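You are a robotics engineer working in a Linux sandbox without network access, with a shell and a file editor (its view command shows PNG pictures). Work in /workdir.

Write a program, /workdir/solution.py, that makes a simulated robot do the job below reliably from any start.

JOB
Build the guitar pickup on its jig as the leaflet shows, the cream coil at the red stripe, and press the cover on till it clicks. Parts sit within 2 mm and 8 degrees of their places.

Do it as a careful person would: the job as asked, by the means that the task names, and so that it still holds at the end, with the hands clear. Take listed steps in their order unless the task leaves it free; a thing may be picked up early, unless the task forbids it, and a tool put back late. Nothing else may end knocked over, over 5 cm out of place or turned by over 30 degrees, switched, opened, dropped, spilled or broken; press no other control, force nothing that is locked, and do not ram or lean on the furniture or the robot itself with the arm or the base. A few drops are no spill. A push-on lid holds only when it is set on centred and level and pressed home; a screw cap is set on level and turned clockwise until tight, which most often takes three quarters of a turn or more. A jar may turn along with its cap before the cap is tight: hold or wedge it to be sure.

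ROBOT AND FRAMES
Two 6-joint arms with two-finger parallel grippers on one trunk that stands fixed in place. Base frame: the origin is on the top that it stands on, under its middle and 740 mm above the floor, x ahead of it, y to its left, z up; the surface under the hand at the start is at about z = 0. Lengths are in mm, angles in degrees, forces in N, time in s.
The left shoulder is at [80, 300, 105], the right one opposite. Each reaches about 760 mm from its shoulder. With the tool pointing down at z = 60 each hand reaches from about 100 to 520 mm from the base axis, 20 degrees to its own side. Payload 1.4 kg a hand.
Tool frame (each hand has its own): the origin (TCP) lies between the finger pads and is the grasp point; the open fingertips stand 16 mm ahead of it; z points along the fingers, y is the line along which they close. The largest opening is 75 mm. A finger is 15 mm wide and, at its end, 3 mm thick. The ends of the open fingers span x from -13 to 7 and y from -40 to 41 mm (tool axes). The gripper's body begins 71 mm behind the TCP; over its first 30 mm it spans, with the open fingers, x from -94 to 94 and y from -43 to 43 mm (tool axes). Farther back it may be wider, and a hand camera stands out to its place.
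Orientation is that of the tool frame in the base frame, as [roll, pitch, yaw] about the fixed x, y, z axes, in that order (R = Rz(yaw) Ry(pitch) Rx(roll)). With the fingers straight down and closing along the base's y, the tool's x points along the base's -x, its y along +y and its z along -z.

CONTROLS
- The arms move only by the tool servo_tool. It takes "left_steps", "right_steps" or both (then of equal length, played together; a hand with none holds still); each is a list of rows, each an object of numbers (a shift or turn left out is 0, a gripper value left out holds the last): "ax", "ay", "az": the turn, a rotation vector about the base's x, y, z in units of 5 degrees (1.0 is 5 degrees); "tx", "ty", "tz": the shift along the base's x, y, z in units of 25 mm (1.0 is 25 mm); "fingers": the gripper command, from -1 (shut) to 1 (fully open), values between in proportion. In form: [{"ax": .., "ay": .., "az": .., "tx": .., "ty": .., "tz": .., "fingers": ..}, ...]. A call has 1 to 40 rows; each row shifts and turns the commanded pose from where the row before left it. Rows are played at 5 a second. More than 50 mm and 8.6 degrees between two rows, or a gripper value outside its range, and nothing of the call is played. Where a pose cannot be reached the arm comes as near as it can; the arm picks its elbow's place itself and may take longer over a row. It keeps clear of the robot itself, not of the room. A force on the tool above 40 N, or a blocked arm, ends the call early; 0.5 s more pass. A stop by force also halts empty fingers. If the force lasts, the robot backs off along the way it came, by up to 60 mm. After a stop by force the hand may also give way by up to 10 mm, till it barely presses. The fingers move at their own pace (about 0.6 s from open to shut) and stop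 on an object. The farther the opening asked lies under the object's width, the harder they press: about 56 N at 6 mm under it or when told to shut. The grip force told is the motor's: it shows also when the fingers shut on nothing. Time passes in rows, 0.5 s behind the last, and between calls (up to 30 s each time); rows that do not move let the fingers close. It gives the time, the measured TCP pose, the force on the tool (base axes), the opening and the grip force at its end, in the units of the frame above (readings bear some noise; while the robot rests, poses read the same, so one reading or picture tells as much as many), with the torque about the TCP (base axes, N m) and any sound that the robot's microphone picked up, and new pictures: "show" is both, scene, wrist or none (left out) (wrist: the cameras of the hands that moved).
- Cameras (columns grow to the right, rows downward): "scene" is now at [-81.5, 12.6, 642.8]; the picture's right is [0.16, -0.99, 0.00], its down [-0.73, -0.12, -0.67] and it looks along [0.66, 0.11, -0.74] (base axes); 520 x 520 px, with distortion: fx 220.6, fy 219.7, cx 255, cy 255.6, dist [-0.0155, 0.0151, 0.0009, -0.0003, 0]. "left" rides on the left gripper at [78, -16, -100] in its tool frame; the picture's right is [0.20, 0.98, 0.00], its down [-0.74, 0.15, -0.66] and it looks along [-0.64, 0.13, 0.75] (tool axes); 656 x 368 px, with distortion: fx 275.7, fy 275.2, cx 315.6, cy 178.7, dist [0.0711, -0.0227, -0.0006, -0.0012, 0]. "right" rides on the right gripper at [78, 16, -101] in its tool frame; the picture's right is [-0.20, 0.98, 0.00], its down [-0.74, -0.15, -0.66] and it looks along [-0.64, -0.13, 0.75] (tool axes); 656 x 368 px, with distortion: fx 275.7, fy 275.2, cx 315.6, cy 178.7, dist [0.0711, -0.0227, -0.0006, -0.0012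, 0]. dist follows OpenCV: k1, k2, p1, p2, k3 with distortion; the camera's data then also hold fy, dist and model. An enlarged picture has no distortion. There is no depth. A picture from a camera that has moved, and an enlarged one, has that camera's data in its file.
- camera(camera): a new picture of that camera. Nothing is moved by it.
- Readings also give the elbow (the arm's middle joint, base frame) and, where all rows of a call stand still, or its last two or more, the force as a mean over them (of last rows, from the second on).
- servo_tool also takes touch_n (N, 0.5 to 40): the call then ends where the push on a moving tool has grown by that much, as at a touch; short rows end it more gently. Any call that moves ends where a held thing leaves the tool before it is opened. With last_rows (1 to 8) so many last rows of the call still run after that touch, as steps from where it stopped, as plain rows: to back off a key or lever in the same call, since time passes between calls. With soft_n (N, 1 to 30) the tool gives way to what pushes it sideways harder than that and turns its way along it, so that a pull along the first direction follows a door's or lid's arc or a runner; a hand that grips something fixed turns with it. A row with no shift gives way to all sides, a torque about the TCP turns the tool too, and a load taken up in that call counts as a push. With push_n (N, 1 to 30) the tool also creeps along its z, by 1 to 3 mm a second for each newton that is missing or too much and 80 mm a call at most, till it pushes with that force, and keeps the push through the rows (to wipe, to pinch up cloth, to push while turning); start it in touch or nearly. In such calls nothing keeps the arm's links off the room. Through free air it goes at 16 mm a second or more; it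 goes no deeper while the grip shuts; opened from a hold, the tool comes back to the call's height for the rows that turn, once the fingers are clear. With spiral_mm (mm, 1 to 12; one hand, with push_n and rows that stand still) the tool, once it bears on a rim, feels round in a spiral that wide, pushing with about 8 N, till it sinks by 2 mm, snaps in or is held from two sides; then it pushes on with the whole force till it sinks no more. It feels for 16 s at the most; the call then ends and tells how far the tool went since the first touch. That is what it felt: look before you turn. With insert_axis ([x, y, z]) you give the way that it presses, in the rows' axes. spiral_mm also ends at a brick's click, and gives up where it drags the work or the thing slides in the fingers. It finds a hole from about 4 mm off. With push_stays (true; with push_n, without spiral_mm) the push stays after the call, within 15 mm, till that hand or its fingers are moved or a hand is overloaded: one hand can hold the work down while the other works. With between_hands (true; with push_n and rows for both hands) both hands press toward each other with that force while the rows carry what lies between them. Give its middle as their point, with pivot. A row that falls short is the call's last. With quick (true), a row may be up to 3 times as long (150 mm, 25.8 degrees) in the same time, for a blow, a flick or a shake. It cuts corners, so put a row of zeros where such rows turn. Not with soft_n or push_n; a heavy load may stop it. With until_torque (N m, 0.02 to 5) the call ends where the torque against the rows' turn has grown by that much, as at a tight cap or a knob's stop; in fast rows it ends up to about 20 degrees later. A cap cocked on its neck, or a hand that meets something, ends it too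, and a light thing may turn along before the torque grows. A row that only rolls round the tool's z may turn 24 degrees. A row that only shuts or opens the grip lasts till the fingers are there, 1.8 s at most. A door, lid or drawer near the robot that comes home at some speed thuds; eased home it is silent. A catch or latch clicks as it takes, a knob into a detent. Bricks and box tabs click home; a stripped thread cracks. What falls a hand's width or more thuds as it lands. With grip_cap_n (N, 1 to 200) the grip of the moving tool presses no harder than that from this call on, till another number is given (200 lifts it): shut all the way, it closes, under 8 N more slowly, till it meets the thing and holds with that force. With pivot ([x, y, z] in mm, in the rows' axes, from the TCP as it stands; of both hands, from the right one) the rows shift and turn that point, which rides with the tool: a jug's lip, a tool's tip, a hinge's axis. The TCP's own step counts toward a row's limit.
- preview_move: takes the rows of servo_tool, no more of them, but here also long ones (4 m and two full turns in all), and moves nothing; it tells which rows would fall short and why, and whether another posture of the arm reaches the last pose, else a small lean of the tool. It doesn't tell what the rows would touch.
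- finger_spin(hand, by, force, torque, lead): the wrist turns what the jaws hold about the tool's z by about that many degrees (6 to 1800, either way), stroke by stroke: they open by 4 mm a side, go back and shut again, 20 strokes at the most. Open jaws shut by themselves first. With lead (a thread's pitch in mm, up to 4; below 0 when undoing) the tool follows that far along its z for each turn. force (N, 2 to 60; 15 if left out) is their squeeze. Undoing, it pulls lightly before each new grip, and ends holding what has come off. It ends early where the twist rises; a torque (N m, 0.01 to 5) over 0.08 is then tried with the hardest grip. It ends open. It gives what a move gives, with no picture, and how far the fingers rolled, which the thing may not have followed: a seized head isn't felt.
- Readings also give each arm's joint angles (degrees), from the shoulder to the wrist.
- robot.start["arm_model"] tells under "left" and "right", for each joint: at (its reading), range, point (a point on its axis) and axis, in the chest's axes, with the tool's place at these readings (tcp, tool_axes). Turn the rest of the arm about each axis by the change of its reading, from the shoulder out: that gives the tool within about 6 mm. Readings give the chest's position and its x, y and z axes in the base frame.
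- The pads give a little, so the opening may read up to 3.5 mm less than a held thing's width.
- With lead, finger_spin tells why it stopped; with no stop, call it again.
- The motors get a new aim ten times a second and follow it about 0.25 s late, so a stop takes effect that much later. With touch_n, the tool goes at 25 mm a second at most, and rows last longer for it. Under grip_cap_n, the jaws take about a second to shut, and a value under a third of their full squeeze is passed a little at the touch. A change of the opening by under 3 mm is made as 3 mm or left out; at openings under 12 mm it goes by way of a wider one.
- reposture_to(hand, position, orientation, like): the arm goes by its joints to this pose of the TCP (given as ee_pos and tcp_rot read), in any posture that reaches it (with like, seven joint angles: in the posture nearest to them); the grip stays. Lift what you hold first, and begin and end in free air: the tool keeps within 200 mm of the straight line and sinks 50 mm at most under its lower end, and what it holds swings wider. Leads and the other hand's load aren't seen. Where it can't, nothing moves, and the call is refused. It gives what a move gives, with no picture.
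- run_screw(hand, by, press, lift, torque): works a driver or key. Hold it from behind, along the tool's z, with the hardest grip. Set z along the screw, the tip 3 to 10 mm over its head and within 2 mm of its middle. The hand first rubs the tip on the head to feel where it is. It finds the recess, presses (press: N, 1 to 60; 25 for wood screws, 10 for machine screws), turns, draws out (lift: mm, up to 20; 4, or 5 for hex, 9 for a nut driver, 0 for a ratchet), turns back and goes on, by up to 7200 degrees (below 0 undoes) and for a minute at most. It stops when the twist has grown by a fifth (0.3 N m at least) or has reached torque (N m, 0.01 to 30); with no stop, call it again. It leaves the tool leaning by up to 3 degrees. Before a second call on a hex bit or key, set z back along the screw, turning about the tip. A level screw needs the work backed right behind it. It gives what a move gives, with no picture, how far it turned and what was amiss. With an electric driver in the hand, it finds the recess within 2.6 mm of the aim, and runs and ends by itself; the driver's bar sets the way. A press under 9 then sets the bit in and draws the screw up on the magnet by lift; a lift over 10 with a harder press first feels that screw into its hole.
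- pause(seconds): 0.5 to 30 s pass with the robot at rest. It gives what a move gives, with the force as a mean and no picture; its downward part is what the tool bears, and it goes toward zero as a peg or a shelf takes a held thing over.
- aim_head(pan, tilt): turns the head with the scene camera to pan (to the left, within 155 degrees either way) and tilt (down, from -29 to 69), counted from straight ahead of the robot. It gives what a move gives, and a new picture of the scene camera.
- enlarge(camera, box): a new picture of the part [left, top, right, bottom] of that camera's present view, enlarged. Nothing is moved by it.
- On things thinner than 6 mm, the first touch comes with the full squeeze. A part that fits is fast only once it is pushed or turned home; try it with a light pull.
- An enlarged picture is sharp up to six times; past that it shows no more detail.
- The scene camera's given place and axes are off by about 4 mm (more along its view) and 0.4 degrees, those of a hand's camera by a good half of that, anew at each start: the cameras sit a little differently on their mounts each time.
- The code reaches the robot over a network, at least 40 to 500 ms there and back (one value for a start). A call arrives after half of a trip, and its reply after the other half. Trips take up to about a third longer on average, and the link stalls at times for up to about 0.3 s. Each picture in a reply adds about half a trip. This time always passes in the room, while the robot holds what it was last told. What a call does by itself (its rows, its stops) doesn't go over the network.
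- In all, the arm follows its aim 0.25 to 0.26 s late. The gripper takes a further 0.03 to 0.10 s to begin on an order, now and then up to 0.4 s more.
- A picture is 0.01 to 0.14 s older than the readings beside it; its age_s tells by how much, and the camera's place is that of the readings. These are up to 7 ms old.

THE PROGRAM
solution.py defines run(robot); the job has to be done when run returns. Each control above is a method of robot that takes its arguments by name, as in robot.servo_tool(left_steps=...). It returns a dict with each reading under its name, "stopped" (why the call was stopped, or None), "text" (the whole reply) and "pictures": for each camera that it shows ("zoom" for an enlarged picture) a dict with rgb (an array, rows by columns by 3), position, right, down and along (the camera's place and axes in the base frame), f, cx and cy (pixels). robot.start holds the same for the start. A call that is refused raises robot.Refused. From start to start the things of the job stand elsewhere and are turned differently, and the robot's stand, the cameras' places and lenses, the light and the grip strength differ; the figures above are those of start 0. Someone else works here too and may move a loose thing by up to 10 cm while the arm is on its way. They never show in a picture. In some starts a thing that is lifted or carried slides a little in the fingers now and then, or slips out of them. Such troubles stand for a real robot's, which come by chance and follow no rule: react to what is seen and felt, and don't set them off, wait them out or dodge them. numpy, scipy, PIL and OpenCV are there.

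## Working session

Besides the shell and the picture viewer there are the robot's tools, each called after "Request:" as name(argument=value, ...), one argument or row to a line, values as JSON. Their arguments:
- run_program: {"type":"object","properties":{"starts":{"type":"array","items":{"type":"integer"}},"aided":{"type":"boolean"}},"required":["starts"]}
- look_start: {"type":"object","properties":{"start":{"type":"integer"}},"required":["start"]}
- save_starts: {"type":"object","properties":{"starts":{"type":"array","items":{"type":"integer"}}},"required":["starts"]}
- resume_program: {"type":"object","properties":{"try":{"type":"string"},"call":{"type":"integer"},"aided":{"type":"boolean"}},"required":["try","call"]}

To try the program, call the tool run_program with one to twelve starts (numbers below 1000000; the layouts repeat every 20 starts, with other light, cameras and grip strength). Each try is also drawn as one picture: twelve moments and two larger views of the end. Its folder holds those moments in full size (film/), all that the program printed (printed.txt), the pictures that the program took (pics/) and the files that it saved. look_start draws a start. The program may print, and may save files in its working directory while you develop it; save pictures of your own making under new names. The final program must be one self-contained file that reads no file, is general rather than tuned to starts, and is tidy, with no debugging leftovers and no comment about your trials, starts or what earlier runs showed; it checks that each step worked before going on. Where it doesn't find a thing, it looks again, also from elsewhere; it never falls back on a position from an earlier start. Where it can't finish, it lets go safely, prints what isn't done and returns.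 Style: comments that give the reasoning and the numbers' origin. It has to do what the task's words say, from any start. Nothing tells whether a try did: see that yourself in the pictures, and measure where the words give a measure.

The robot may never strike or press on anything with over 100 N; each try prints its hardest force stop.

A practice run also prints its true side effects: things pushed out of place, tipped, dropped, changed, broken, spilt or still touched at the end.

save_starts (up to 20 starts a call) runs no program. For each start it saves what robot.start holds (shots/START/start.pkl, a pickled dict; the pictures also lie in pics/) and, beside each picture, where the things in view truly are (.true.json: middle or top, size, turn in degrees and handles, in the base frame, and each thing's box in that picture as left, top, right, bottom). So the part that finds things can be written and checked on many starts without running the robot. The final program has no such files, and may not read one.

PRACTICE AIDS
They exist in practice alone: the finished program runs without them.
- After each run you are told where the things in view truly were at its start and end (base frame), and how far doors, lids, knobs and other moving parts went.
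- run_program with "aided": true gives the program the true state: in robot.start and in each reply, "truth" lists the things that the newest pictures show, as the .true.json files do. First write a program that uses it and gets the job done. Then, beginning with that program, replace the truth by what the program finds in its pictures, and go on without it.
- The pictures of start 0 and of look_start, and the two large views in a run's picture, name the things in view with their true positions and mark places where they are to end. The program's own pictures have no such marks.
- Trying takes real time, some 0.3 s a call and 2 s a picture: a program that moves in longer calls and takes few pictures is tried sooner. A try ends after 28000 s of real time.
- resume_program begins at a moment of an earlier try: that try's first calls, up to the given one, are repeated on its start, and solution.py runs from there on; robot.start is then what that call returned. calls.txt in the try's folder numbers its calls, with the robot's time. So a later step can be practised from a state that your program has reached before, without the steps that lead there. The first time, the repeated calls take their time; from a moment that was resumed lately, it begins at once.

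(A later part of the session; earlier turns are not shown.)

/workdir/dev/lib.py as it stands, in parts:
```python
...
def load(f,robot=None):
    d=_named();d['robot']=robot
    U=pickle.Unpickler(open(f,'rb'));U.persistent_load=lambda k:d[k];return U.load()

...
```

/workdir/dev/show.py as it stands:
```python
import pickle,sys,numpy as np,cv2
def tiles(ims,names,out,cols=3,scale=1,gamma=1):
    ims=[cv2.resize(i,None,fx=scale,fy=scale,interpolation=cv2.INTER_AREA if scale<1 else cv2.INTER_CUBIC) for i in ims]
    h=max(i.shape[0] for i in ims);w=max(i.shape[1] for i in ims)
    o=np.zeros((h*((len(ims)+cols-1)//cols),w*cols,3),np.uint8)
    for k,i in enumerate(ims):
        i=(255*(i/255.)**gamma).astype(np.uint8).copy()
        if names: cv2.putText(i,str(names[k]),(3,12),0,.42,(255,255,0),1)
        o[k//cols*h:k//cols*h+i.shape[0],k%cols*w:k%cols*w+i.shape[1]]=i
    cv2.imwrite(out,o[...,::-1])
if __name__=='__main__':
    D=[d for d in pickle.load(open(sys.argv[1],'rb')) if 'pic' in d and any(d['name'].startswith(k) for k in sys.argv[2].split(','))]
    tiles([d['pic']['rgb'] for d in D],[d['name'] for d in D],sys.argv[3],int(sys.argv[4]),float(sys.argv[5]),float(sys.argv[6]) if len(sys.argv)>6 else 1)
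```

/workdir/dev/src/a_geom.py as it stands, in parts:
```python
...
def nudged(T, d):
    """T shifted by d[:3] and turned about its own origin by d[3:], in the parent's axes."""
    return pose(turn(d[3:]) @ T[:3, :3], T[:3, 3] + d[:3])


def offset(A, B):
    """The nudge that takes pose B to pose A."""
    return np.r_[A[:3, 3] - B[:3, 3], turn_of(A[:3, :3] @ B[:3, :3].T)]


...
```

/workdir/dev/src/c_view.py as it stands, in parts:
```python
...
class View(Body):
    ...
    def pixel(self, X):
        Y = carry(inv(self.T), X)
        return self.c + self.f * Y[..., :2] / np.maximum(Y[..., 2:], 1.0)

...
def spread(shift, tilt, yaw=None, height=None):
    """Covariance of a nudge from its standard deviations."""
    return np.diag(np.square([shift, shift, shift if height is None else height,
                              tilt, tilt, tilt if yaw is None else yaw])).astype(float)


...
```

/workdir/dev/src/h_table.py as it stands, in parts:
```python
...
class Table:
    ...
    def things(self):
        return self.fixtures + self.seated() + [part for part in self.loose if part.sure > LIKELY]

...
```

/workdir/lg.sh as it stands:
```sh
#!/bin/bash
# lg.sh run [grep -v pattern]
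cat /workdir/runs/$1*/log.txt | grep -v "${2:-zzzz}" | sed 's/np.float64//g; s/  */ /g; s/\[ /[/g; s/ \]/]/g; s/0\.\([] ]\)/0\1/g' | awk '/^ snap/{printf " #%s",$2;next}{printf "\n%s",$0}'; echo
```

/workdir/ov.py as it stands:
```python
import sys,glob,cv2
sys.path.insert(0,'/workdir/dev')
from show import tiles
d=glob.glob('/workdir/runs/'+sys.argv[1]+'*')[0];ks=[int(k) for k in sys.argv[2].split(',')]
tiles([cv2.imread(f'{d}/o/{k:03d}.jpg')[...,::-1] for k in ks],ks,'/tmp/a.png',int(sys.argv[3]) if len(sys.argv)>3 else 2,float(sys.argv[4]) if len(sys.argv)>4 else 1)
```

Request:
run_program(
  starts=[1,2,3,6],
)

```text
start 1: the program ran to its end; ended at 372 s after 281 calls; force stops 0; side effects: none; picture: runs/025_start1/film.png
truly, at the start (base frame, mm): pickup baseplate middle [350.0, 225.0, 29.0], turned -90.0 degrees; bar magnet middle [350.0, 140.0, 23.0], turned -90.0 degrees; maple spacer middle [300.0, 140.0, 23.0], turned -90.0 degrees; maple spacer middle [255.0, 140.0, 23.0], turned -90.0 degrees; cream coil bobbin middle [222.0, 152.0, 18.0], turned 107.0 degrees; black coil bobbin middle [404.0, 96.0, 14.0], turned -169.0 degrees; silver pole piece middle [360.0, -323.0, 9.0], turned -135.0 degrees; silver pole piece middle [401.0, -144.0, 9.0], turned -148.0 degrees; gold pole piece middle [388.0, -294.0, 21.0], turned 80.0 degrees; open pickup cover middle [400.0, -217.0, 20.0], turned 40.0 degrees; red mini plug middle [374.0, 312.0, 5.0], turned 90.0 degrees; red mini plug middle [374.0, 348.0, 5.0], turned 90.0 degrees; red harness lead middle [449.0, 330.0, 2.0]; blue mini plug middle [374.0, -352.0, 5.0], turned 90.0 degrees; red mini plug middle [374.0, 382.0, 5.0], turned 90.0 degrees; blue harness lead middle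 [449.0, -370.0, 2.0]
truly, at the end (base frame, mm): pickup baseplate middle [300.0, -20.0, 33.0], turned -90.0 degrees; bar magnet middle [299.0, -20.0, 36.0], turned -90.0 degrees; maple spacer middle [208.0, -21.0, 3.0], turned -91.0 degrees; maple spacer middle [314.0, -19.0, 36.0], turned -90.0 degrees; cream coil bobbin middle [222.0, 152.0, 18.0], turned 107.0 degrees; black coil bobbin middle [404.0, 96.0, 14.0], turned -169.0 degrees; open pickup cover middle [400.0, -217.0, 20.0], turned 40.0 degrees; yellow scrap tray middle [265.0, -532.0, 13.0], turned -90.0 degrees; yellow mini plug middle [374.0, 522.0, 5.0], turned 90.0 degrees; red mini plug middle [374.0, 488.0, 5.0], turned 90.0 degrees; blue mini plug middle [374.0, -528.0, 5.0], turned 90.0 degrees; blue mini plug middle [374.0, -492.0, 5.0], turned 90.0 degrees; yellow mini plug middle [374.0, 558.0, 5.0], turned 90.0 degrees; blue mini plug middle [374.0, -458.0, 5.0], turned 90.0 degrees; red mini plug middle [374.0, 452.0, 5.0], turned 90.0 degrees; blue mini plug middle [374.0, -422.0, 5.0], turned 90.0 degrees
Stopped: the spacer does not go into its place.
Not done: spacer, spacer, cream coil, black coil, silver pole, silver pole, silver pole, silver pole, silver pole, silver pole, gold pole, gold pole, gold pole, gold pole, gold pole, gold pole, cover

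start 2: the program ran to its end; ended at 1934 s after 780 calls; force stops 0; side effects: none; picture: runs/025_start2/film.png
truly, at the start (base frame, mm): pickup baseplate middle [304.0, 320.0, 29.0], turned -93.0 degrees; bar magnet middle [299.0, 235.0, 23.0], turned -93.0 degrees; maple spacer middle [249.0, 238.0, 23.0], turned -93.0 degrees; maple spacer middle [204.0, 241.0, 23.0], turned -93.0 degrees; cream coil bobbin middle [234.0, 338.0, 18.0], turned -55.0 degrees; black coil bobbin middle [154.0, 326.0, 9.0], turned -97.0 degrees; open pickup cover middle [354.0, -143.0, 19.0], turned 148.0 degrees; blue harness lead middle [399.0, -270.0, 2.0]; blue harness lead middle [399.0, -340.0, 2.0]; blue mini plug middle [324.0, -288.0, 5.0], turned 90.0 degrees; blue mini plug middle [324.0, -322.0, 5.0], turned 90.0 degrees; blue mini plug middle [324.0, -252.0, 5.0], turned 90.0 degrees; blue mini plug middle [324.0, -358.0, 5.0], turned 90.0 degrees; blue harness lead middle [399.0, -410.0, 2.0]; blue mini plug middle [324.0, -392.0, 5.0], turned 90.0 degrees; coil parts board middle [257.0, 283.0, 14.0], turned -93.0 degrees
truly, at the end (base frame, mm): pickup baseplate middle [250.0, 80.0, 33.0], turned 90.0 degrees; maple spacer middle [265.0, 80.0, 36.0], turned -90.0 degrees; cream coil bobbin middle [242.0, 81.0, 45.0], turned -90.0 degrees; black coil bobbin middle [154.0, 326.0, 9.0], turned -97.0 degrees; open pickup cover middle [354.0, -143.0, 19.0], turned 148.0 degrees; yellow scrap tray middle [215.0, -432.0, 13.0], turned -90.0 degrees; red mini plug middle [324.0, 482.0, 5.0], turned 90.0 degrees; red mini plug middle [324.0, 518.0, 5.0], turned 90.0 degrees; red mini plug middle [324.0, 448.0, 5.0], turned 90.0 degrees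; red mini plug middle [324.0, 552.0, 5.0], turned 90.0 degrees; red mini plug middle [324.0, 412.0, 5.0], turned 90.0 degrees; blue mini plug middle [324.0, -428.0, 5.0], turned 90.0 degrees; blue mini plug middle [324.0, -392.0, 5.0], turned 90.0 degrees; coil parts board middle [257.0, 283.0, 14.0], turned -93.0 degrees; blue mini plug middle [324.0, -358.0, 5.0], turned 90.0 degrees; red harness lead middle [399.0, 500.0, 2.0]
Stopped: the black coil does not go into its place.
Not done: black coil, silver pole, silver pole, silver pole, silver pole, silver pole, silver pole, gold pole, gold pole, gold pole, gold pole, gold pole, gold pole, cover

start 3: the program ran to its end; ended at 685 s after 413 calls; force stops 0; side effects: none; picture: runs/025_start3/film.png
truly, at the start (base frame, mm): pickup baseplate middle [350.0, 175.0, 29.0], turned -90.0 degrees; bar magnet middle [350.0, 90.0, 23.0], turned -90.0 degrees; maple spacer middle [300.0, 90.0, 23.0], turned -90.0 degrees; maple spacer middle [255.0, 90.0, 23.0], turned -90.0 degrees; cream coil bobbin middle [388.0, 22.0, 6.0], turned 17.0 degrees; black coil bobbin middle [196.0, 125.0, 9.0], turned 87.0 degrees; silver pole piece middle [381.0, -259.0, 21.0], turned 45.0 degrees; silver pole piece middle [357.0, -183.0, 21.0], turned -71.0 degrees; gold pole piece middle [394.0, -236.0, 9.0], turned -152.0 degrees; gold pole piece middle [347.0, -265.0, 21.0], turned -52.0 degrees; open pickup cover middle [363.0, -340.0, 22.0], turned 25.0 degrees; red mini plug middle [374.0, 298.0, 5.0], turned 90.0 degrees; red mini plug middle [374.0, 262.0, 5.0], turned 90.0 degrees; red mini plug middle [374.0, 332.0, 5.0], turned 90.0 degrees; red harness lead middle [449.0, 280.0, 2.0];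 red mini plug middle [374.0, 368.0, 5.0], turned 90.0 degrees
truly, at the end (base frame, mm): pickup baseplate middle [300.0, -70.0, 33.0], turned -90.0 degrees; bar magnet middle [299.0, -70.0, 36.0], turned -90.0 degrees; maple spacer middle [315.0, -70.0, 37.0], turned -90.0 degrees; maple spacer middle [216.0, -70.0, 2.0], turned -135.0 degrees; cream coil bobbin middle [388.0, 22.0, 6.0], turned 17.0 degrees; black coil bobbin middle [191.0, 121.0, 9.0], turned 84.0 degrees; open pickup cover middle [363.0, -340.0, 22.0], turned 25.0 degrees; yellow scrap tray middle [264.0, -586.0, 13.0], turned -91.0 degrees; blue mini plug middle [374.0, -508.0, 5.0], turned 90.0 degrees; blue mini plug middle [374.0, -542.0, 5.0], turned 90.0 degrees; yellow mini plug middle [374.0, 508.0, 5.0], turned 90.0 degrees; blue mini plug middle [374.0, -472.0, 5.0], turned 90.0 degrees; blue mini plug middle [374.0, -578.0, 5.0], turned 90.0 degrees; yellow mini plug middle [374.0, 472.0, 5.0], turned 90.0 degrees; blue mini plug middle [374.0, -438.0, 5.0], turned 90.0 degrees; red mini plug middle [374.0, 438.0, 5.0], turned 90.0 degrees
Stopped: the spacer does not go into its place.
Not done: spacer, spacer, cream coil, black coil, silver pole, silver pole, silver pole, silver pole, silver pole, silver pole, gold pole, gold pole, gold pole, gold pole, gold pole, gold pole, cover

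start 6: the program ran to its end; ended at 319 s after 222 calls; force stops 0; side effects: hb spacer is still touched; picture: runs/025_start6/film.png
truly, at the start (base frame, mm): pickup baseplate middle [350.0, 125.0, 29.0], turned -90.0 degrees; bar magnet middle [350.0, 40.0, 23.0], turned -90.0 degrees; maple spacer middle [300.0, 40.0, 23.0], turned -90.0 degrees; maple spacer middle [255.0, 40.0, 23.0], turned -90.0 degrees; cream coil bobbin middle [204.0, 115.0, 6.0], turned -72.0 degrees; black coil bobbin middle [297.0, 125.0, 18.0], turned -90.0 degrees; silver pole piece middle [397.0, -365.0, 9.0], turned 5.0 degrees; silver pole piece middle [394.0, -233.0, 9.0], turned -163.0 degrees; silver pole piece middle [378.0, -264.0, 21.0], turned -61.0 degrees; silver pole piece middle [364.0, -220.0, 2.0], turned 0.0 degrees; gold pole piece middle [322.0, -424.0, 9.0], turned 62.0 degrees; gold pole piece middle [345.0, -381.0, 21.0], turned -141.0 degrees; open pickup cover middle [334.0, -314.0, 22.0], turned 76.0 degrees; red mini plug middle [374.0, 282.0, 5.0], turned 90.0 degrees; red mini plug middle [374.0, 318.0, 5.0], turned 90.0 degrees; red mini plug middle [374.0, 248.0, 5.0], turned 90.0 degrees
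truly, at the end (base frame, mm): pickup baseplate middle [300.0, -120.0, 33.0], turned -90.0 degrees; bar magnet middle [300.0, -120.0, 36.0], turned -90.0 degrees; maple spacer middle [300.0, 40.0, 23.0], turned -90.0 degrees; maple spacer middle [117.0, -526.0, 133.0], turned 104.0 degrees; cream coil bobbin middle [204.0, 115.0, 6.0], turned -72.0 degrees; black coil bobbin middle [297.0, 125.0, 18.0], turned -90.0 degrees; open pickup cover middle [334.0, -314.0, 22.0], turned 76.0 degrees; yellow scrap tray middle [265.0, -632.0, 13.0], turned -90.0 degrees; blue mini plug middle [374.0, -522.0, 5.0], turned 90.0 degrees; blue mini plug middle [374.0, -558.0, 5.0], turned 90.0 degrees; blue mini plug middle [374.0, -488.0, 5.0], turned 90.0 degrees; blue mini plug middle [374.0, -592.0, 5.0], turned 90.0 degrees; blue mini plug middle [374.0, -452.0, 5.0], turned 90.0 degrees; pole piece board middle [305.0, -325.0, 10.0], turned -90.0 degrees; yellow mini plug middle [374.0, 458.0, 5.0], turned 90.0 degrees; blue mini plug middle [374.0, -628.0, 5.0], turned 90.0 degrees
Stopped: the spacer does not go into its place.
Not done: spacer, spacer, cream coil, black coil, silver pole, silver pole, silver pole, silver pole, silver pole, silver pole, gold pole, gold pole, gold pole, gold pole, gold pole, gold pole, cover
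```

```bash
cd /workdir; cat > ev.sh <<'E'
#!/bin/bash
# events of a run
./lg.sh $1 '^   \(nudge\|error\|look\|held\|bias\|slid\)\|snap\|^  \(link\|closed\|found\)\|^fixtures' | cut -c1-${2:-170}
E
chmod +x ev.sh; ./ev.sh 025_start1 | head -50
```

```text
mount left [1.4 -0.67 0.97 0.17 -0.04 -0.13] [(0.65), (0.63)]
mount right [-2.02 -1.38 1.9 0.05 -0.08 0.06] [(0.53), (0.57)]
MAP ba 0.68 ma 0.72 sp 0.71 sp 0.65 bob0.72 boc0.66 co 0.46 pog0.79 pog0.77 pog0.76 pos0.70 pos0.69 pog0.65 pos0.62 pog0.61 pog0.60 pos0.53 pos0.50 pos0.42 pos0.35
== 0 baseplate try 0 call 16 t 10.7 cpu 16
grip baseplate [353.13 226.01 28.83] [0 0 1.] True left cost 0.0 36.0 43.0 tool [1. 0 0 0 -0 -1.]
 PLACED [-0.23 0.3 -0 -0.03 0.01 0.07] 0.69 287 False
== 1 magnet try 0 call 44 t 61.6 cpu 18
grip magnet [352.95 140.82 22.91] [0 0 1.] True left cost 0.0 12.3 19.3 tool [1. 0 0 0 -0 -1.]
TROUBLE there is no way to set the part down call 57
== 1 magnet try 1 call 57 t 74.6 cpu 19
ASIDE [352.05 140.85 23.28] [0 -0 1.]
MAP ma 0.72 sp 0.70 sp 0.65 bob0.72 boc0.66 co 0.68 pog0.79 pog0.77 pog0.77 pos0.70 pos0.68 pog0.66 pos0.63 pog0.61 pog0.61 pos0.53 pos0.49 pos0.43
grip magnet [353.03 140.63 22.9] [0 0 1.] True left cost 0.0 12.3 19.3 tool [1. 0 0 0 -0 -1.]
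 PLACED [-0.18 0.09 -0.13 0.18 0.05 -0.6] 0.88 127 False
== 2 spacer try 0 call 103 t 133.2 cpu 28
grip spacer [257.8 140.77 22.92] [0 0 1.] True left cost 0.0 4.0 11.0 tool [1. -0 0 0 -0 -1.]
 PLACED [3.77 0.14 0.42 0.11 0.13 -2.29] 0.21 130 False
TROUBLE the part does not sit call 127
== 2 spacer try 1 call 127 t 161.2 cpu 30
MAP sp 0.65 sp 0.55 bob0.72 boc0.66 co 0.84 pog0.80 pog0.77 pog0.76 pos0.70 pos0.69 pog0.66 pos0.63 pog0.61 pog0.60 pos0.53 pos0.50 pos0.44 pos0.37
grip spacer [302.94 140.78 22.92] [0 -0 1.] True left cost 0.0 4.0 11.0 tool [1. -0 0 0 0 -1.]
NOT IN
NOT IN
NOT IN
TROUBLE the part does not go in call 188
== 2 spacer try 2 call 188 t 226.0 cpu 38
ASIDE [210 -20 3.22] [0 0 1.]
MAP sp 0.62 sp 0.58 boc0.66 bob0.62 co 0.84 pog0.80 pog0.77 pog0.76 pos0.70 pos0.69 pog0.66 pos0.62 pog0.61 pog0.61 pos0.53 pos0.48 pos0.43 pos0.36
grip spacer [473.95 49.25 2.] [-0 1. 0] False left cost 1.0 5.85 12.85 tool [1. 0.03 0 0 -0.14 -0.99]
FOLDED 0.3
 revised True [16.89 -0.63 0 0 -0.01 -13.78] [(None, (0.76), 0)]
REPLAN
== 2 spacer try 3 call 211 t 261.4 cpu 47
NO GRIP; inspecting [414.22 87.11 2.92]
 revised False [0 0 0 0 0 0] []
== 2 spacer try 4 call 215 t 268.5 cpu 51
TROUBLE no grip takes the spacer call 215
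== 2 spacer try 5 call 215 t 268.5 cpu 52
MAP sp 0.59 bob0.72 boc0.66 co 0.84 pog0.79 pog0.77 pog0.76 pos0.71 pos0.69 pog0.66 pos0.63 pog0.60 pog0.60 pos0.53 pos0.48 pos0.43
grip spacer [474.88 72.76 2.] [0 1. -0] False left cost 0.5 5.85 12.85 tool [1. -0.01 -0 -0 0 -1.]
FOLDED 0.3
 revised True [20.12 -5.24 0.01 -0.01 -0.01 -11.33] [(None, (0.73), 0)]
REPLAN
== 2 spacer try 6 call 231 t 291.2 cpu 59
TROUBLE no grip takes the spacer call 231
== 2 spacer try 7 call 231 t 291.2 cpu 60
MAP sp 0.62 bob0.72 boc0.66 co 0.84 pog0.80 pog0.77 pog0.77 pos0.71 pos0.69 pog0.66 pos0.62 pog0.61 pog0.61 pos0.53 pos0.50 pos0.43
grip spacer [474.92 72.74 2.] [0 1. -0] False left cost 0.5 5.85 12.85 tool [1. -0.02 -0 -0 0 -1.]
FOLDED 0.3
```

```bash
cd /workdir; ./lg.sh 025_start1 'nudge\|bias \(l\|r\)' | awk '/== 2 spacer try 0/,/== 2 spacer try 1/' | tail -14 | cut -c1-200; for s in 2 3 6; do ./ev.sh 025_start$s 130 | grep -v '^MAP\|^mount' | head -32 | tail -n +6; echo; done
```

```text
 held [0.01 -0.03 0 0.3 -0 -0.02] 0.81 83
 look 200 dbias [0.04 -0.02 0.13 -0.23 0.07 0.07] jig 0.77/166 baseplate 0.73/207 sd [0.2 0.18 0.22] #42
 error [-0.58 0.24 0.01 0.65 -0.05] h 14.4 miss 1.39
 error [0.16 0.16 -0.07 0.52 0.03] h 14.2 miss 0.52
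 held [-0.01 -0.01 -0.01 0.3 0.05 -0.04] 0.83 83
 look 200 dbias [-0.05 -0.06 0.08 -0.1 0.04 -0.01] jig 0.75/165 baseplate 0.74/202 sd [0.2 0.19 0.2] #43
 error [-0.27 0.05 -0.04 0.58 -0.07] h 14.3 miss 0.61
 held [-0.01 -0.01 0 0.16 -0.05 -0.11] 0.83 57
 look 200 dbias [0.03 -0.09 0.07 -0.1 0.02 0.04] jig 0.74/158 baseplate 0.72/186 sd [0.15 0.17 0.2] #44
 error [-0.14 -0.13 -0.09 0.6 -0.14] h 0.3 miss 0.61
 look 200 dbias [0.06 -0.22 0.48 -0.36 0.19 0.1] jig 0.72/182 baseplate 0.73/207 spacer 0.21/130 sd [0.22 0.18 0.21] #45
 PLACED [3.77 0.14 0.42 0.11 0.13 -2.29] 0.21 130 False
TROUBLE the part does not sit call 127
== 2 spacer try 1 call 127 t 161.2 cpu 30
grip magnet [299.69 231.19 22.91] [0 0 1.] True left cost 0.0 12.3 19.3 tool [1. -0.06 0 0 -0 -1.]
 PLACED [0.14 0.25 -0.06 0.03 0.08 -0] 0.84 128 False
== 2 spacer try 0 call 66 t 109.7 cpu 18
grip spacer [204.67 236.6 22.92] [0 0 1.] True left cost 0.0 4.0 11.0 tool [1. -0.06 0 0 -0 -1.]
 PLACED [0.04 -0.09 -0.02 0.03 0.01 -0.28] 0.93 96 False
== 3 spacer try 0 call 93 t 152.4 cpu 21
grip spacer [249.67 234. 22.92] [0 0 1.] True left cost 0.0 4.0 11.0 tool [1. -0.06 0 0 -0 -1.]
 PLACED [-0.31 0.17 0.01 -0.05 0.03 0.09] 0.92 107 False
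== 4 cream coil try 0 call 122 t 195.2 cpu 23
grip bobbin [234.18 333.54 18.56] [-0.02 -0.03 1.] True left cost 0.0 66.7 73.7 tool [-0.56 0.83 -0.02 0.04 -0 -1.]
 PLACED [0.08 0.19 0.52 -0.02 -0.09 0.08] 0.92 314 False
== 5 black coil try 0 call 146 t 237.4 cpu 24
grip bobbin [154.33 322.25 8.67] [-0 1. 0] True left cost 1.9 66.7 73.7 tool [0.12 0.99 -0 -0.5 0.06 -0.87]
TROUBLE the hand does not come over the part call 185
== 5 black coil try 1 call 185 t 356.0 cpu 26
grip bobbin [154.53 322.23 8.75] [-0.01 1. -0] True left cost 3.6 66.7 73.7 tool [0.12 0.99 -0.01 -0.5 0.05 -0.87]
TROUBLE the hand does not come over the part call 239
== 5 black coil try 2 call 239 t 501.8 cpu 33
grip bobbin [154.65 322.21 8.74] [-0 1. -0] True left cost 3.6 66.7 73.7 tool [0.12 0.99 -0 -0.5 0.06 -0.86]
TROUBLE the hand does not come over the part call 293
== 5 black coil try 3 call 293 t 645.2 cpu 39
grip bobbin [154.55 322.24 8.72] [-0 1. -0] True left cost 3.6 66.7 73.7 tool [0.12 0.99 -0 -0.5 0.06 -0.86]
TROUBLE the hand does not come over the part call 347
== 5 black coil try 4 call 347 t 789.7 cpu 45
grip bobbin [154.69 322.23 8.68] [-0 1. -0] True left cost 3.6 66.7 73.7 tool [0.12 0.99 -0 -0.5 0.06 -0.86]
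TROUBLE the hand does not come over the part call 401
== 5 black coil try 5 call 401 t 935.0 cpu 52

== 0 baseplate try 1 call 28 t 52.0 cpu 16
grip baseplate [368.06 159.72 26.82] [0.01 0.32 0.95] True left cost 1.2 36.0 43.0 tool [0.95 0.04 -0.32 -0.31 -0.15 -0.94]
REPLAN
== 0 baseplate try 2 call 45 t 78.0 cpu 24
grip baseplate [371.21 161.01 25.73] [0 0.46 0.89] True left cost 1.9 36.0 43.0 tool [0.89 0.04 -0.46 -0.37 -0.52 -0.77]
 PLACED [-0.16 0.35 -0.03 -0.3 0.19 0.11] 0.71 276 False
== 1 magnet try 0 call 74 t 118.0 cpu 27
grip magnet [346.21 90.85 22.92] [-0 -0 1.] True left cost 0.5 12.3 19.3 tool [1. -0 -0 -0 -0.14 -0.99]
 PLACED [-0.25 0.02 -0.07 0.11 0.01 -0.06] 0.92 132 False
== 2 spacer try 0 call 101 t 155.8 cpu 29
grip spacer [296.76 91.19 22.93] [0 0 1.] True right cost 0.5 4.0 11.0 tool [-1. 0 -0 0 0.14 -0.99]
 PLACED [1.46 -0.03 0.14 0.06 0.13 -0.12] 0.85 108 False
TROUBLE the part does not sit call 126
== 2 spacer try 1 call 126 t 201.5 cpu 31
FIXTURE MOVED [-5.01 -1.41 0 -0 0 0.76]
grip spacer [245.91 88.69 22.92] [0 0 1.] True right cost 0.0 4.0 11.0 tool [-1. 0.03 -0 0 -0 -1.]
TROUBLE the fingers have not closed on the part call 153
== 2 spacer try 2 call 153 t 245.0 cpu 40
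grip spacer [203.76 81.84 1.99] [0 1. -0] False right cost 7.1 5.85 9.85 tool [-0.99 0.13 0 0.08 0.64 -0.77]
 revised True [-1.2 2.14 -1.43 -7.64 -65.58 -7.39] [('cream', (0.5), np.float32(0.31))]
 revised False [0 0 0 0 0 0] [(None, (0.85), 0)]
ASIDE [210 -70 2.3] [0 -1. 0]
== 2 spacer try 3 call 197 t 323.8 cpu 53
grip spacer [210.41 -69.35 2.] [0 -1. 0] False right cost 0.5 5.85 12.85 tool [-0.71 0.71 -0 0 -0 -1.]
TROUBLE a finger has met something call 205
== 2 spacer try 4 call 205 t 339.0 cpu 55
grip spacer [199.62 128.89 2.01] [-0 1. -0] False left cost 1.2 5.85 9.85 tool [1. -0.05 -0 -0 -0 -1.]

grip magnet [349.14 40.18 22.9] [0 0 1.] True right cost 0.0 12.3 19.3 tool [-1. -0 -0 0 -0 -1.]
TROUBLE there is no way to set the part down call 60
== 1 magnet try 1 call 60 t 95.3 cpu 19
ASIDE [348.77 40.04 23.18] [0 -0 1.]
grip magnet [348.6 39.52 22.91] [0 0 1.] True right cost 0.0 12.3 19.3 tool [-1. 0.01 -0 0 -0 -1.]
TROUBLE there is no way to set the part down call 99
== 1 magnet try 2 call 99 t 146.6 cpu 25
ASIDE [348.17 39.53 23.2] [-0 0.01 1.]
grip magnet [348.27 39.17 22.9] [0 0 1.] True right cost 0.0 12.3 19.3 tool [-1. 0.01 -0 0 -0 -1.]
TROUBLE there is no way to set the part down call 130
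== 1 magnet try 3 call 130 t 190.2 cpu 30
ASIDE [348.66 39.23 23.25] [-0 0.01 1.]
grip magnet [348.44 38.73 22.9] [0 0 1.] True right cost 0.0 12.3 19.3 tool [-1. 0.01 -0 0 -0 -1.]
TROUBLE there is no way to set the part down call 161
== 1 magnet try 4 call 161 t 234.7 cpu 35
ASIDE [348.65 38.79 23.2] [-0 0.01 1.]
grip magnet [348.48 37.86 22.91] [0 0 1.] True right cost 0.0 12.3 19.3 tool [-1. 0.01 -0 0 -0 -1.]
 PLACED [-0.04 -0.27 -0.04 0.04 0.02 -0.15] 0.91 125 False
== 2 spacer try 0 call 212 t 299.9 cpu 42
grip spacer [254.17 40.05 22.92] [0 0 1.] True right cost 0.0 4.0 11.0 tool [-1. 0 -0 0 -0 -1.]
TROUBLE there is no way to set the part down call 221
== 2 spacer try 1 call 221 t 311.0 cpu 42
TROUBLE there is no way to set the part down call 221
== 2 spacer try 2 call 221 t 311.0 cpu 42
TROUBLE there is no way to set the part down call 221
== 2 spacer try 3 call 221 t 311.0 cpu 42
TROUBLE there is no way to set the part down call 221
```

```bash
cd /workdir; rm -f /tmp/a.png; python3 ov.py 025_start1 44,45 2 1; ./lg.sh 025_start3 'bias \(l\|r\)' | awk '/== 0 baseplate try 0/,/== 0 baseplate try 1/' | cut -c1-200; ./lg.sh 025_start3 'bias \(l\|r\)' | awk '/== 2 spacer try 0/,/== 2 spacer try 1/' | tail -9| cut -c1-200
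```

```text
== 0 baseplate try 0 call 16 t 11.8 cpu 15
grip baseplate [346.91 176.35 28.81] [0 0 1.] True left cost 0.0 36.0 43.0 tool [1. -0 0 0 -0 -1.]
 look 0 dbias [0.14 -0.37 0.65 0.59 0.76 0.8] jig 0.20/2 pole_board 0.53/8 coil_board 0.91/246 baseplate 0.78/283 bobbin 0.77/292 bobbin 0.80/322 sd [0.39 0.3 0.3] #2
 look 280 dbias [0.02 0.03 0.08 -0.11 0 0] coil_board 0.88/98 baseplate 0.73/280 sd [0.4 0.25 0.3] #3
 found [-0.25 -0.53 0.08 -0.15 -0.18 0.06]
 error [7.88 -3.7 -0.92 -1.23 -1.02] h 55.3 miss 9.68
 nudge [0 4.86 0 -1.89 0.25 0] got [0.05 5.05 0.26 -2.01 0.19 -0.17]
 error [0.71 0.05 -0.01 0.66 -0.8] h 28.7 miss 0.88
 nudge [0 0.64 0 0 0 0] got [-0.09 0.88 0.09 -0.07 -0.06 -0.04]
 error [0.64 -0.27 0.07 0.68 -0.86] h 23.8 miss 0.88
 look 280 dbias [-0.08 0.13 -0.12 -0.03 -0.07 -0.11] coil_board 0.98/51 baseplate 0.73/268 sd [0.32 0.25 0.26] #4
 error [-0.22 0.41 -0.02 0.72 -0.88] h 24.0 miss 0.67
 nudge [0 4.72 0 0 0 0] got [0.02 5.02 0.22 -0.07 0.05 -0.04]
 look 280 dbias [-0.09 0.14 -0.18 0.02 -0.09 -0.1] coil_board 0.96/26 baseplate 0.72/286 sd [0.25 0.23 0.22] #5
 error [-0.41 0.62 0.11 0.78 -0.86] h -2.7 miss 0.30
 closed 35.4 36.0
 look 200 dbias [0.02 -0.01 0.04 -0.08 0.04 0.04] coil_board 0.97/27 baseplate 0.74/254 sd [0.25 0.31 0.22] #6
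 link [0.23 -0.11 -2.75 0.47 -0.07 0.77] 0.74
STOPPED stopped in row 5 (left hand): the held thing left the tool; the commanded pose is now the measured one 0.0 [0.8, 0.2, 0.1]
TROUBLE stopped in row 5 (left hand): the held thing left the tool; the commanded pose is now the measured one call 28
== 0 baseplate try 1 call 28 t 52.0 cpu 16
 nudge [0 2.43 0 0 0 0] got [0.05 1.95 0.13 -0.19 0 0]
 held [-0.02 0.01 -0.01 -0.22 -0.22 0.2] 0.6 89
 look 200 dbias [-0.05 -0 -0.06 0.01 0.04 -0.04] jig 0.79/165 baseplate 0.82/187 sd [0.15 0.26 0.19] #44
 error [-0.2 -0.02 0.85 0.7 0.2] h 1.1 miss 1.10
 nudge [0 -3.9 0 0 0 0] got [0.1 -4.09 -0.13 0.06 0.02 0.03]
 look 200 dbias [-0 -0.1 0.19 -0.15 0.07 0.02] jig 0.80/189 baseplate 0.84/198 spacer 0.85/108 sd [0.19 0.22 0.19] #45
 PLACED [1.46 -0.03 0.14 0.06 0.13 -0.12] 0.85 108 False
TROUBLE the part does not sit call 126
== 2 spacer try 1 call 126 t 201.5 cpu 31
```

View /tmp/a.png

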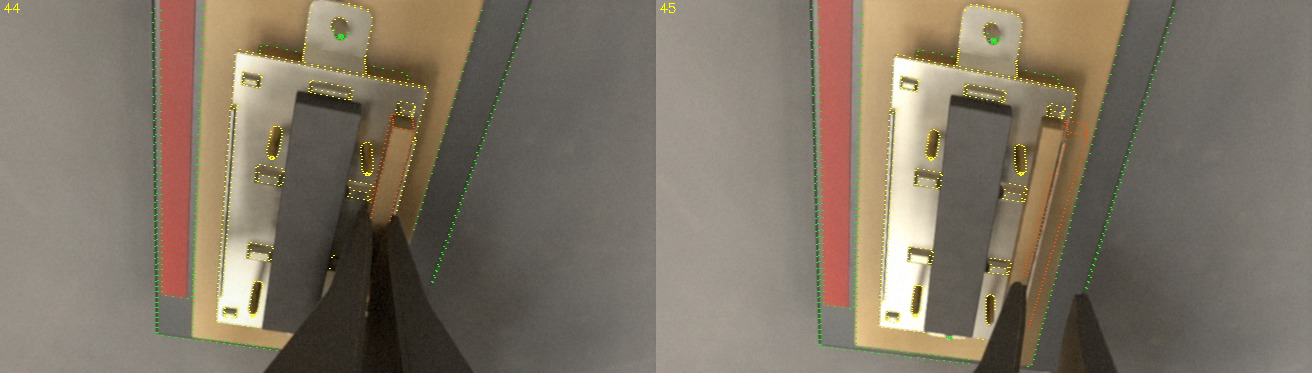

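```bash
cd /workdir; rm -f /tmp/a.png; python3 - <<'E'
import sys,cv2
sys.path.insert(0,'dev')
from show import tiles
ims=[cv2.imread(f'runs/025_start3/o/{k:03d}.jpg')[:,164:492,::-1] for k in (43,44,45)]
tiles(ims,[43,44,45],'/tmp/a.png',3,1.5)
E
./lg.sh 025_start3 'bias \(l\|r\)' | awk '/== 2 spacer try 0/,/== 2 spacer try 1/' | tail -16| head -8 | cut -c1-200;./lg.sh 025_start2 | awk '/== 5 black coil try 0/,/== 5 black coil try 1/' | head -24| cut -c1-170
```

```text
 nudge [0 0 -0.77 0.66 0 -0.13] got [0 -0 -0.94 0.88 -0.02 0.01]
 error [0.38 0.03 0.82 0.63 0.09] h 19.3 miss 0.85
 nudge [0 1.03 0 0 0 0] got [0 1.21 0.15 -0.09 0.08 0.06]
 error [0.44 0.41 0.84 0.72 0.15] h 11.8 miss 1.34
 held [-0.01 0.05 -0 -0.54 -0.11 0.24] 0.62 92
 look 200 dbias [0.04 -0.09 0.1 -0.14 -0.02 -0.1] jig 0.76/169 baseplate 0.82/201 sd [0.19 0.27 0.2] #43
 error [0.22 -0.07 0.82 0.46 0.25] h 12.1 miss 0.72
 nudge [0 2.43 0 0 0 0] got [0.05 1.95 0.13 -0.19 0 0]
== 5 black coil try 0 call 146 t 237.4 cpu 24
grip bobbin [154.33 322.25 8.67] [-0 1. 0] True left cost 1.9 66.7 73.7 tool [0.12 0.99 -0 -0.5 0.06 -0.87]
 look 0 dbias [1.77 -0.43 0.97 -1.18 -0.93 1.85] jig 0.75/203 coil_board 0.85/272 bobbin 0.76/322 sd [0.23 0.32 0.33]
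 bias left [4. -26. 132. 73. 91. 2.] [2.36 1.58 -0.55 0.14 1.34 0.36] #60
 look 280 dbias [0.03 -0.05 0.12 -0.12 -0.05 -0.03] coil_board 0.81/97 bobbin 0.92/322 sd [0.32 0.32 0.31] #61
 found [0.15 0.19 0.04 0.07 0.21 0.07]
 error [-52.3 32.37 -1.21 17.25 -0.92] h 65.7 miss 68.34
 nudge [-7.94 20.92 0 3.7 -0.27 -9.] got [-1.61 20.58 -0.3 3.4 -2.22 -1.98]
 error [-5.05 29.71 -0.53 -1.69 -1.45] h 41.2 miss 33.49
 nudge [-6.31 3.67 2.65 -4.32 4.2 -6.54] got [-0.48 2.79 -0.72 -4.68 2.38 0.01]
 error [-22.01 22.65 -2.07 4.17 -0.83] h 27.3 miss 35.09
 look 280 dbias [-0.29 -0.19 -0.34 0.06 -0.09 0.07] coil_board 0.77/57 bobbin 0.90/300 sd [0.33 0.51 0.62] #62
 error [-24.05 23.06 -2.05 4.48 -1.16] h 28.3 miss 37.03
 nudge [-5.68 0 3.62 0.67 1.37 -6.91] got [-0.26 -0.04 0.43 0.13 -0.04 -0.74]
 error [-21.01 21.88 -1.72 3.9 -0.77] h 28.0 miss 33.71
 nudge [-5.48 0 3.19 0.55 1.48 -6.24] got [0.42 -0 -0.03 0.34 -0.04 0.39]
 error [-19.94 23.06 -1.89 3.45 -0.71] h 28.8 miss 33.88
 nudge [-5.85 0 3.27 0.18 1.55 -6.56] got [-0.01 0.03 0.55 -0.19 0.35 -0.1]
 error [-17.27 21.65 -2.16 3.26 -0.46] h 27.5 miss 30.78
 look 280 dbias [0.17 -0.01 -0.1 0.17 -0.11 0.03] coil_board 0.72/48 bobbin 0.89/303 sd [0.39 0.6 0.6] #63
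 error [-17.21 22.48 -2.22 3.09 -0.42] h 28.1 miss 31.46
 nudge [-6.1 0 2.87 0.1 1.34 -6.66] got [0.94 0.01 0.02 -0.59 1.37 1.36]
 error [-19.58 21.19 -3.95 4.17 -0.04] h 26.9 miss 32.06
 nudge [-6.92 0 2.95 0.48 -0.1 -7.85] got [1.82 0.01 -0.06 -0.51 0.15 2.09]
```

View /tmp/a.png

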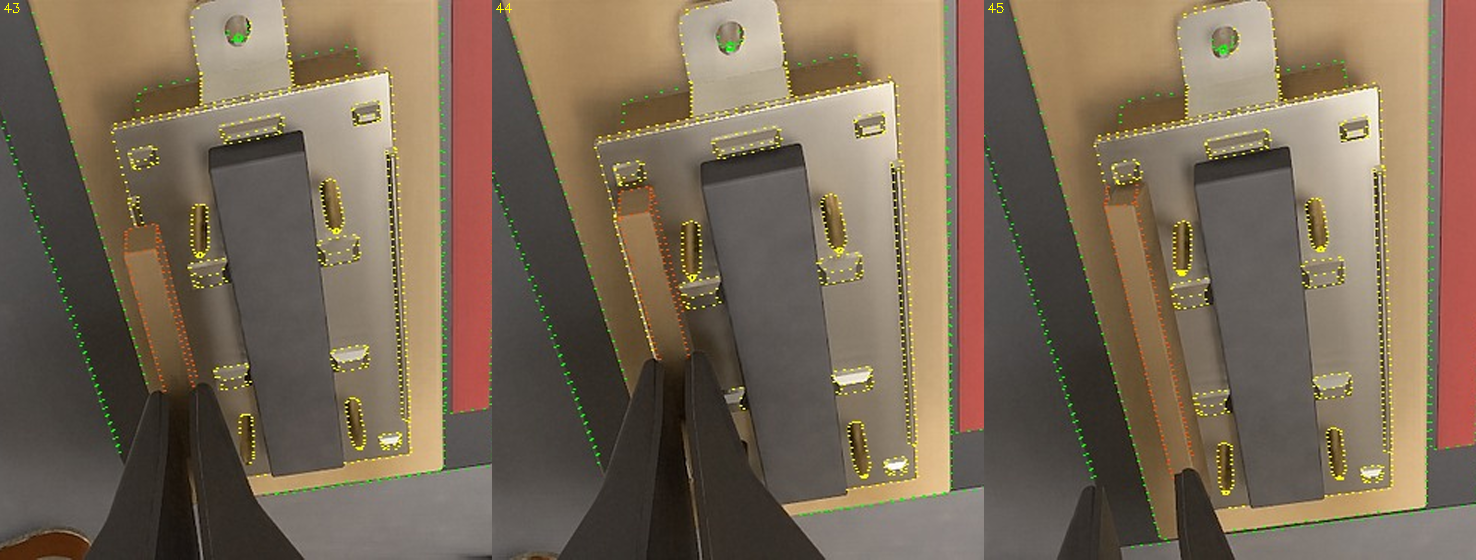

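```bash
cd /workdir; cat > /tmp/q.py <<'E'
import sys; sys.path.insert(0,'/workdir/dev')
from lib import *
ims=[]
for run in ('025_start3/o/045','025_start1/o/045','025_start2/o/*'):
  for f in sorted(glob.glob(f'/workdir/runs/{run}_placed.pkl')):
    job,arm,part,seat=load(f)
    if part.kind is not SPACER: continue
    v=job.view;scr=[(b,.7) for b in arm.fingers+[arm.palm]]+[(t,.2) for t in job.table.things()]
    for roll in (0,15,-15):
        part.T=nudged(seat.T,np.array([0,0,0,0,roll,0.]))
        fit=Fit({part:spread(1,12,2,1)},[(v,part,scr)],(8,6,5,4,3,2.5,2,2))
        print(f[-26:],roll,offset(part.T,seat.T),round(fit.share[part],2))
    u,w=v.pixel(seat.T[:3,3]).astype(int)
    ims.append(cv2.resize(v.rgb[max(0,w-130):max(0,w-130)+170,u-60:u+50],None,fx=3,fy=3,interpolation=cv2.INTER_CUBIC))
tiles(ims,range(9),'/tmp/a.png',4,1)
E
rm /tmp/a.png; python3 /tmp/q.py
```

```text
25_start3/o/045_placed.pkl 0 [ 0.15 -0.01  0.04 -0.55 -0.75 -0.5 ] 0.34
25_start3/o/045_placed.pkl 15 [ 0.71  0.03  0.34  0.57 15.39  0.03] 0.87
25_start3/o/045_placed.pkl -15 [-0.24  0.04 -0.03 -0.39 -8.25 -0.11] 0.55
25_start1/o/045_placed.pkl 0 [-0.17  0.13 -0.07  0.19  1.34 -0.09] 0.89
25_start1/o/045_placed.pkl 15 [-0.13 -0.1  -0.03 -0.7   0.52 -0.23] 0.9
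25_start1/o/045_placed.pkl -15 [-0.14  0.03 -0.04 -0.23  0.46 -0.15] 0.9
25_start2/o/035_placed.pkl 0 [-0.03  0.16 -0.02  1.    1.45 -0.16] 0.94
25_start2/o/035_placed.pkl 15 [-0.02 -0.11  0.05 -0.07  1.01 -0.31] 0.94
25_start2/o/035_placed.pkl -15 [-0.01  0.07  0.01  0.65  0.68 -0.21] 0.93
25_start2/o/048_placed.pkl 0 [-0.27  0.01  0.05 -0.85 -0.63 -0.02] 0.93
25_start2/o/048_placed.pkl 15 [-0.31  0.08  0.02 -0.55  0.55  0.01] 0.91
25_start2/o/048_placed.pkl -15 [-0.19 -0.12  0.07 -1.39 -2.34 -0.08] 0.93
```

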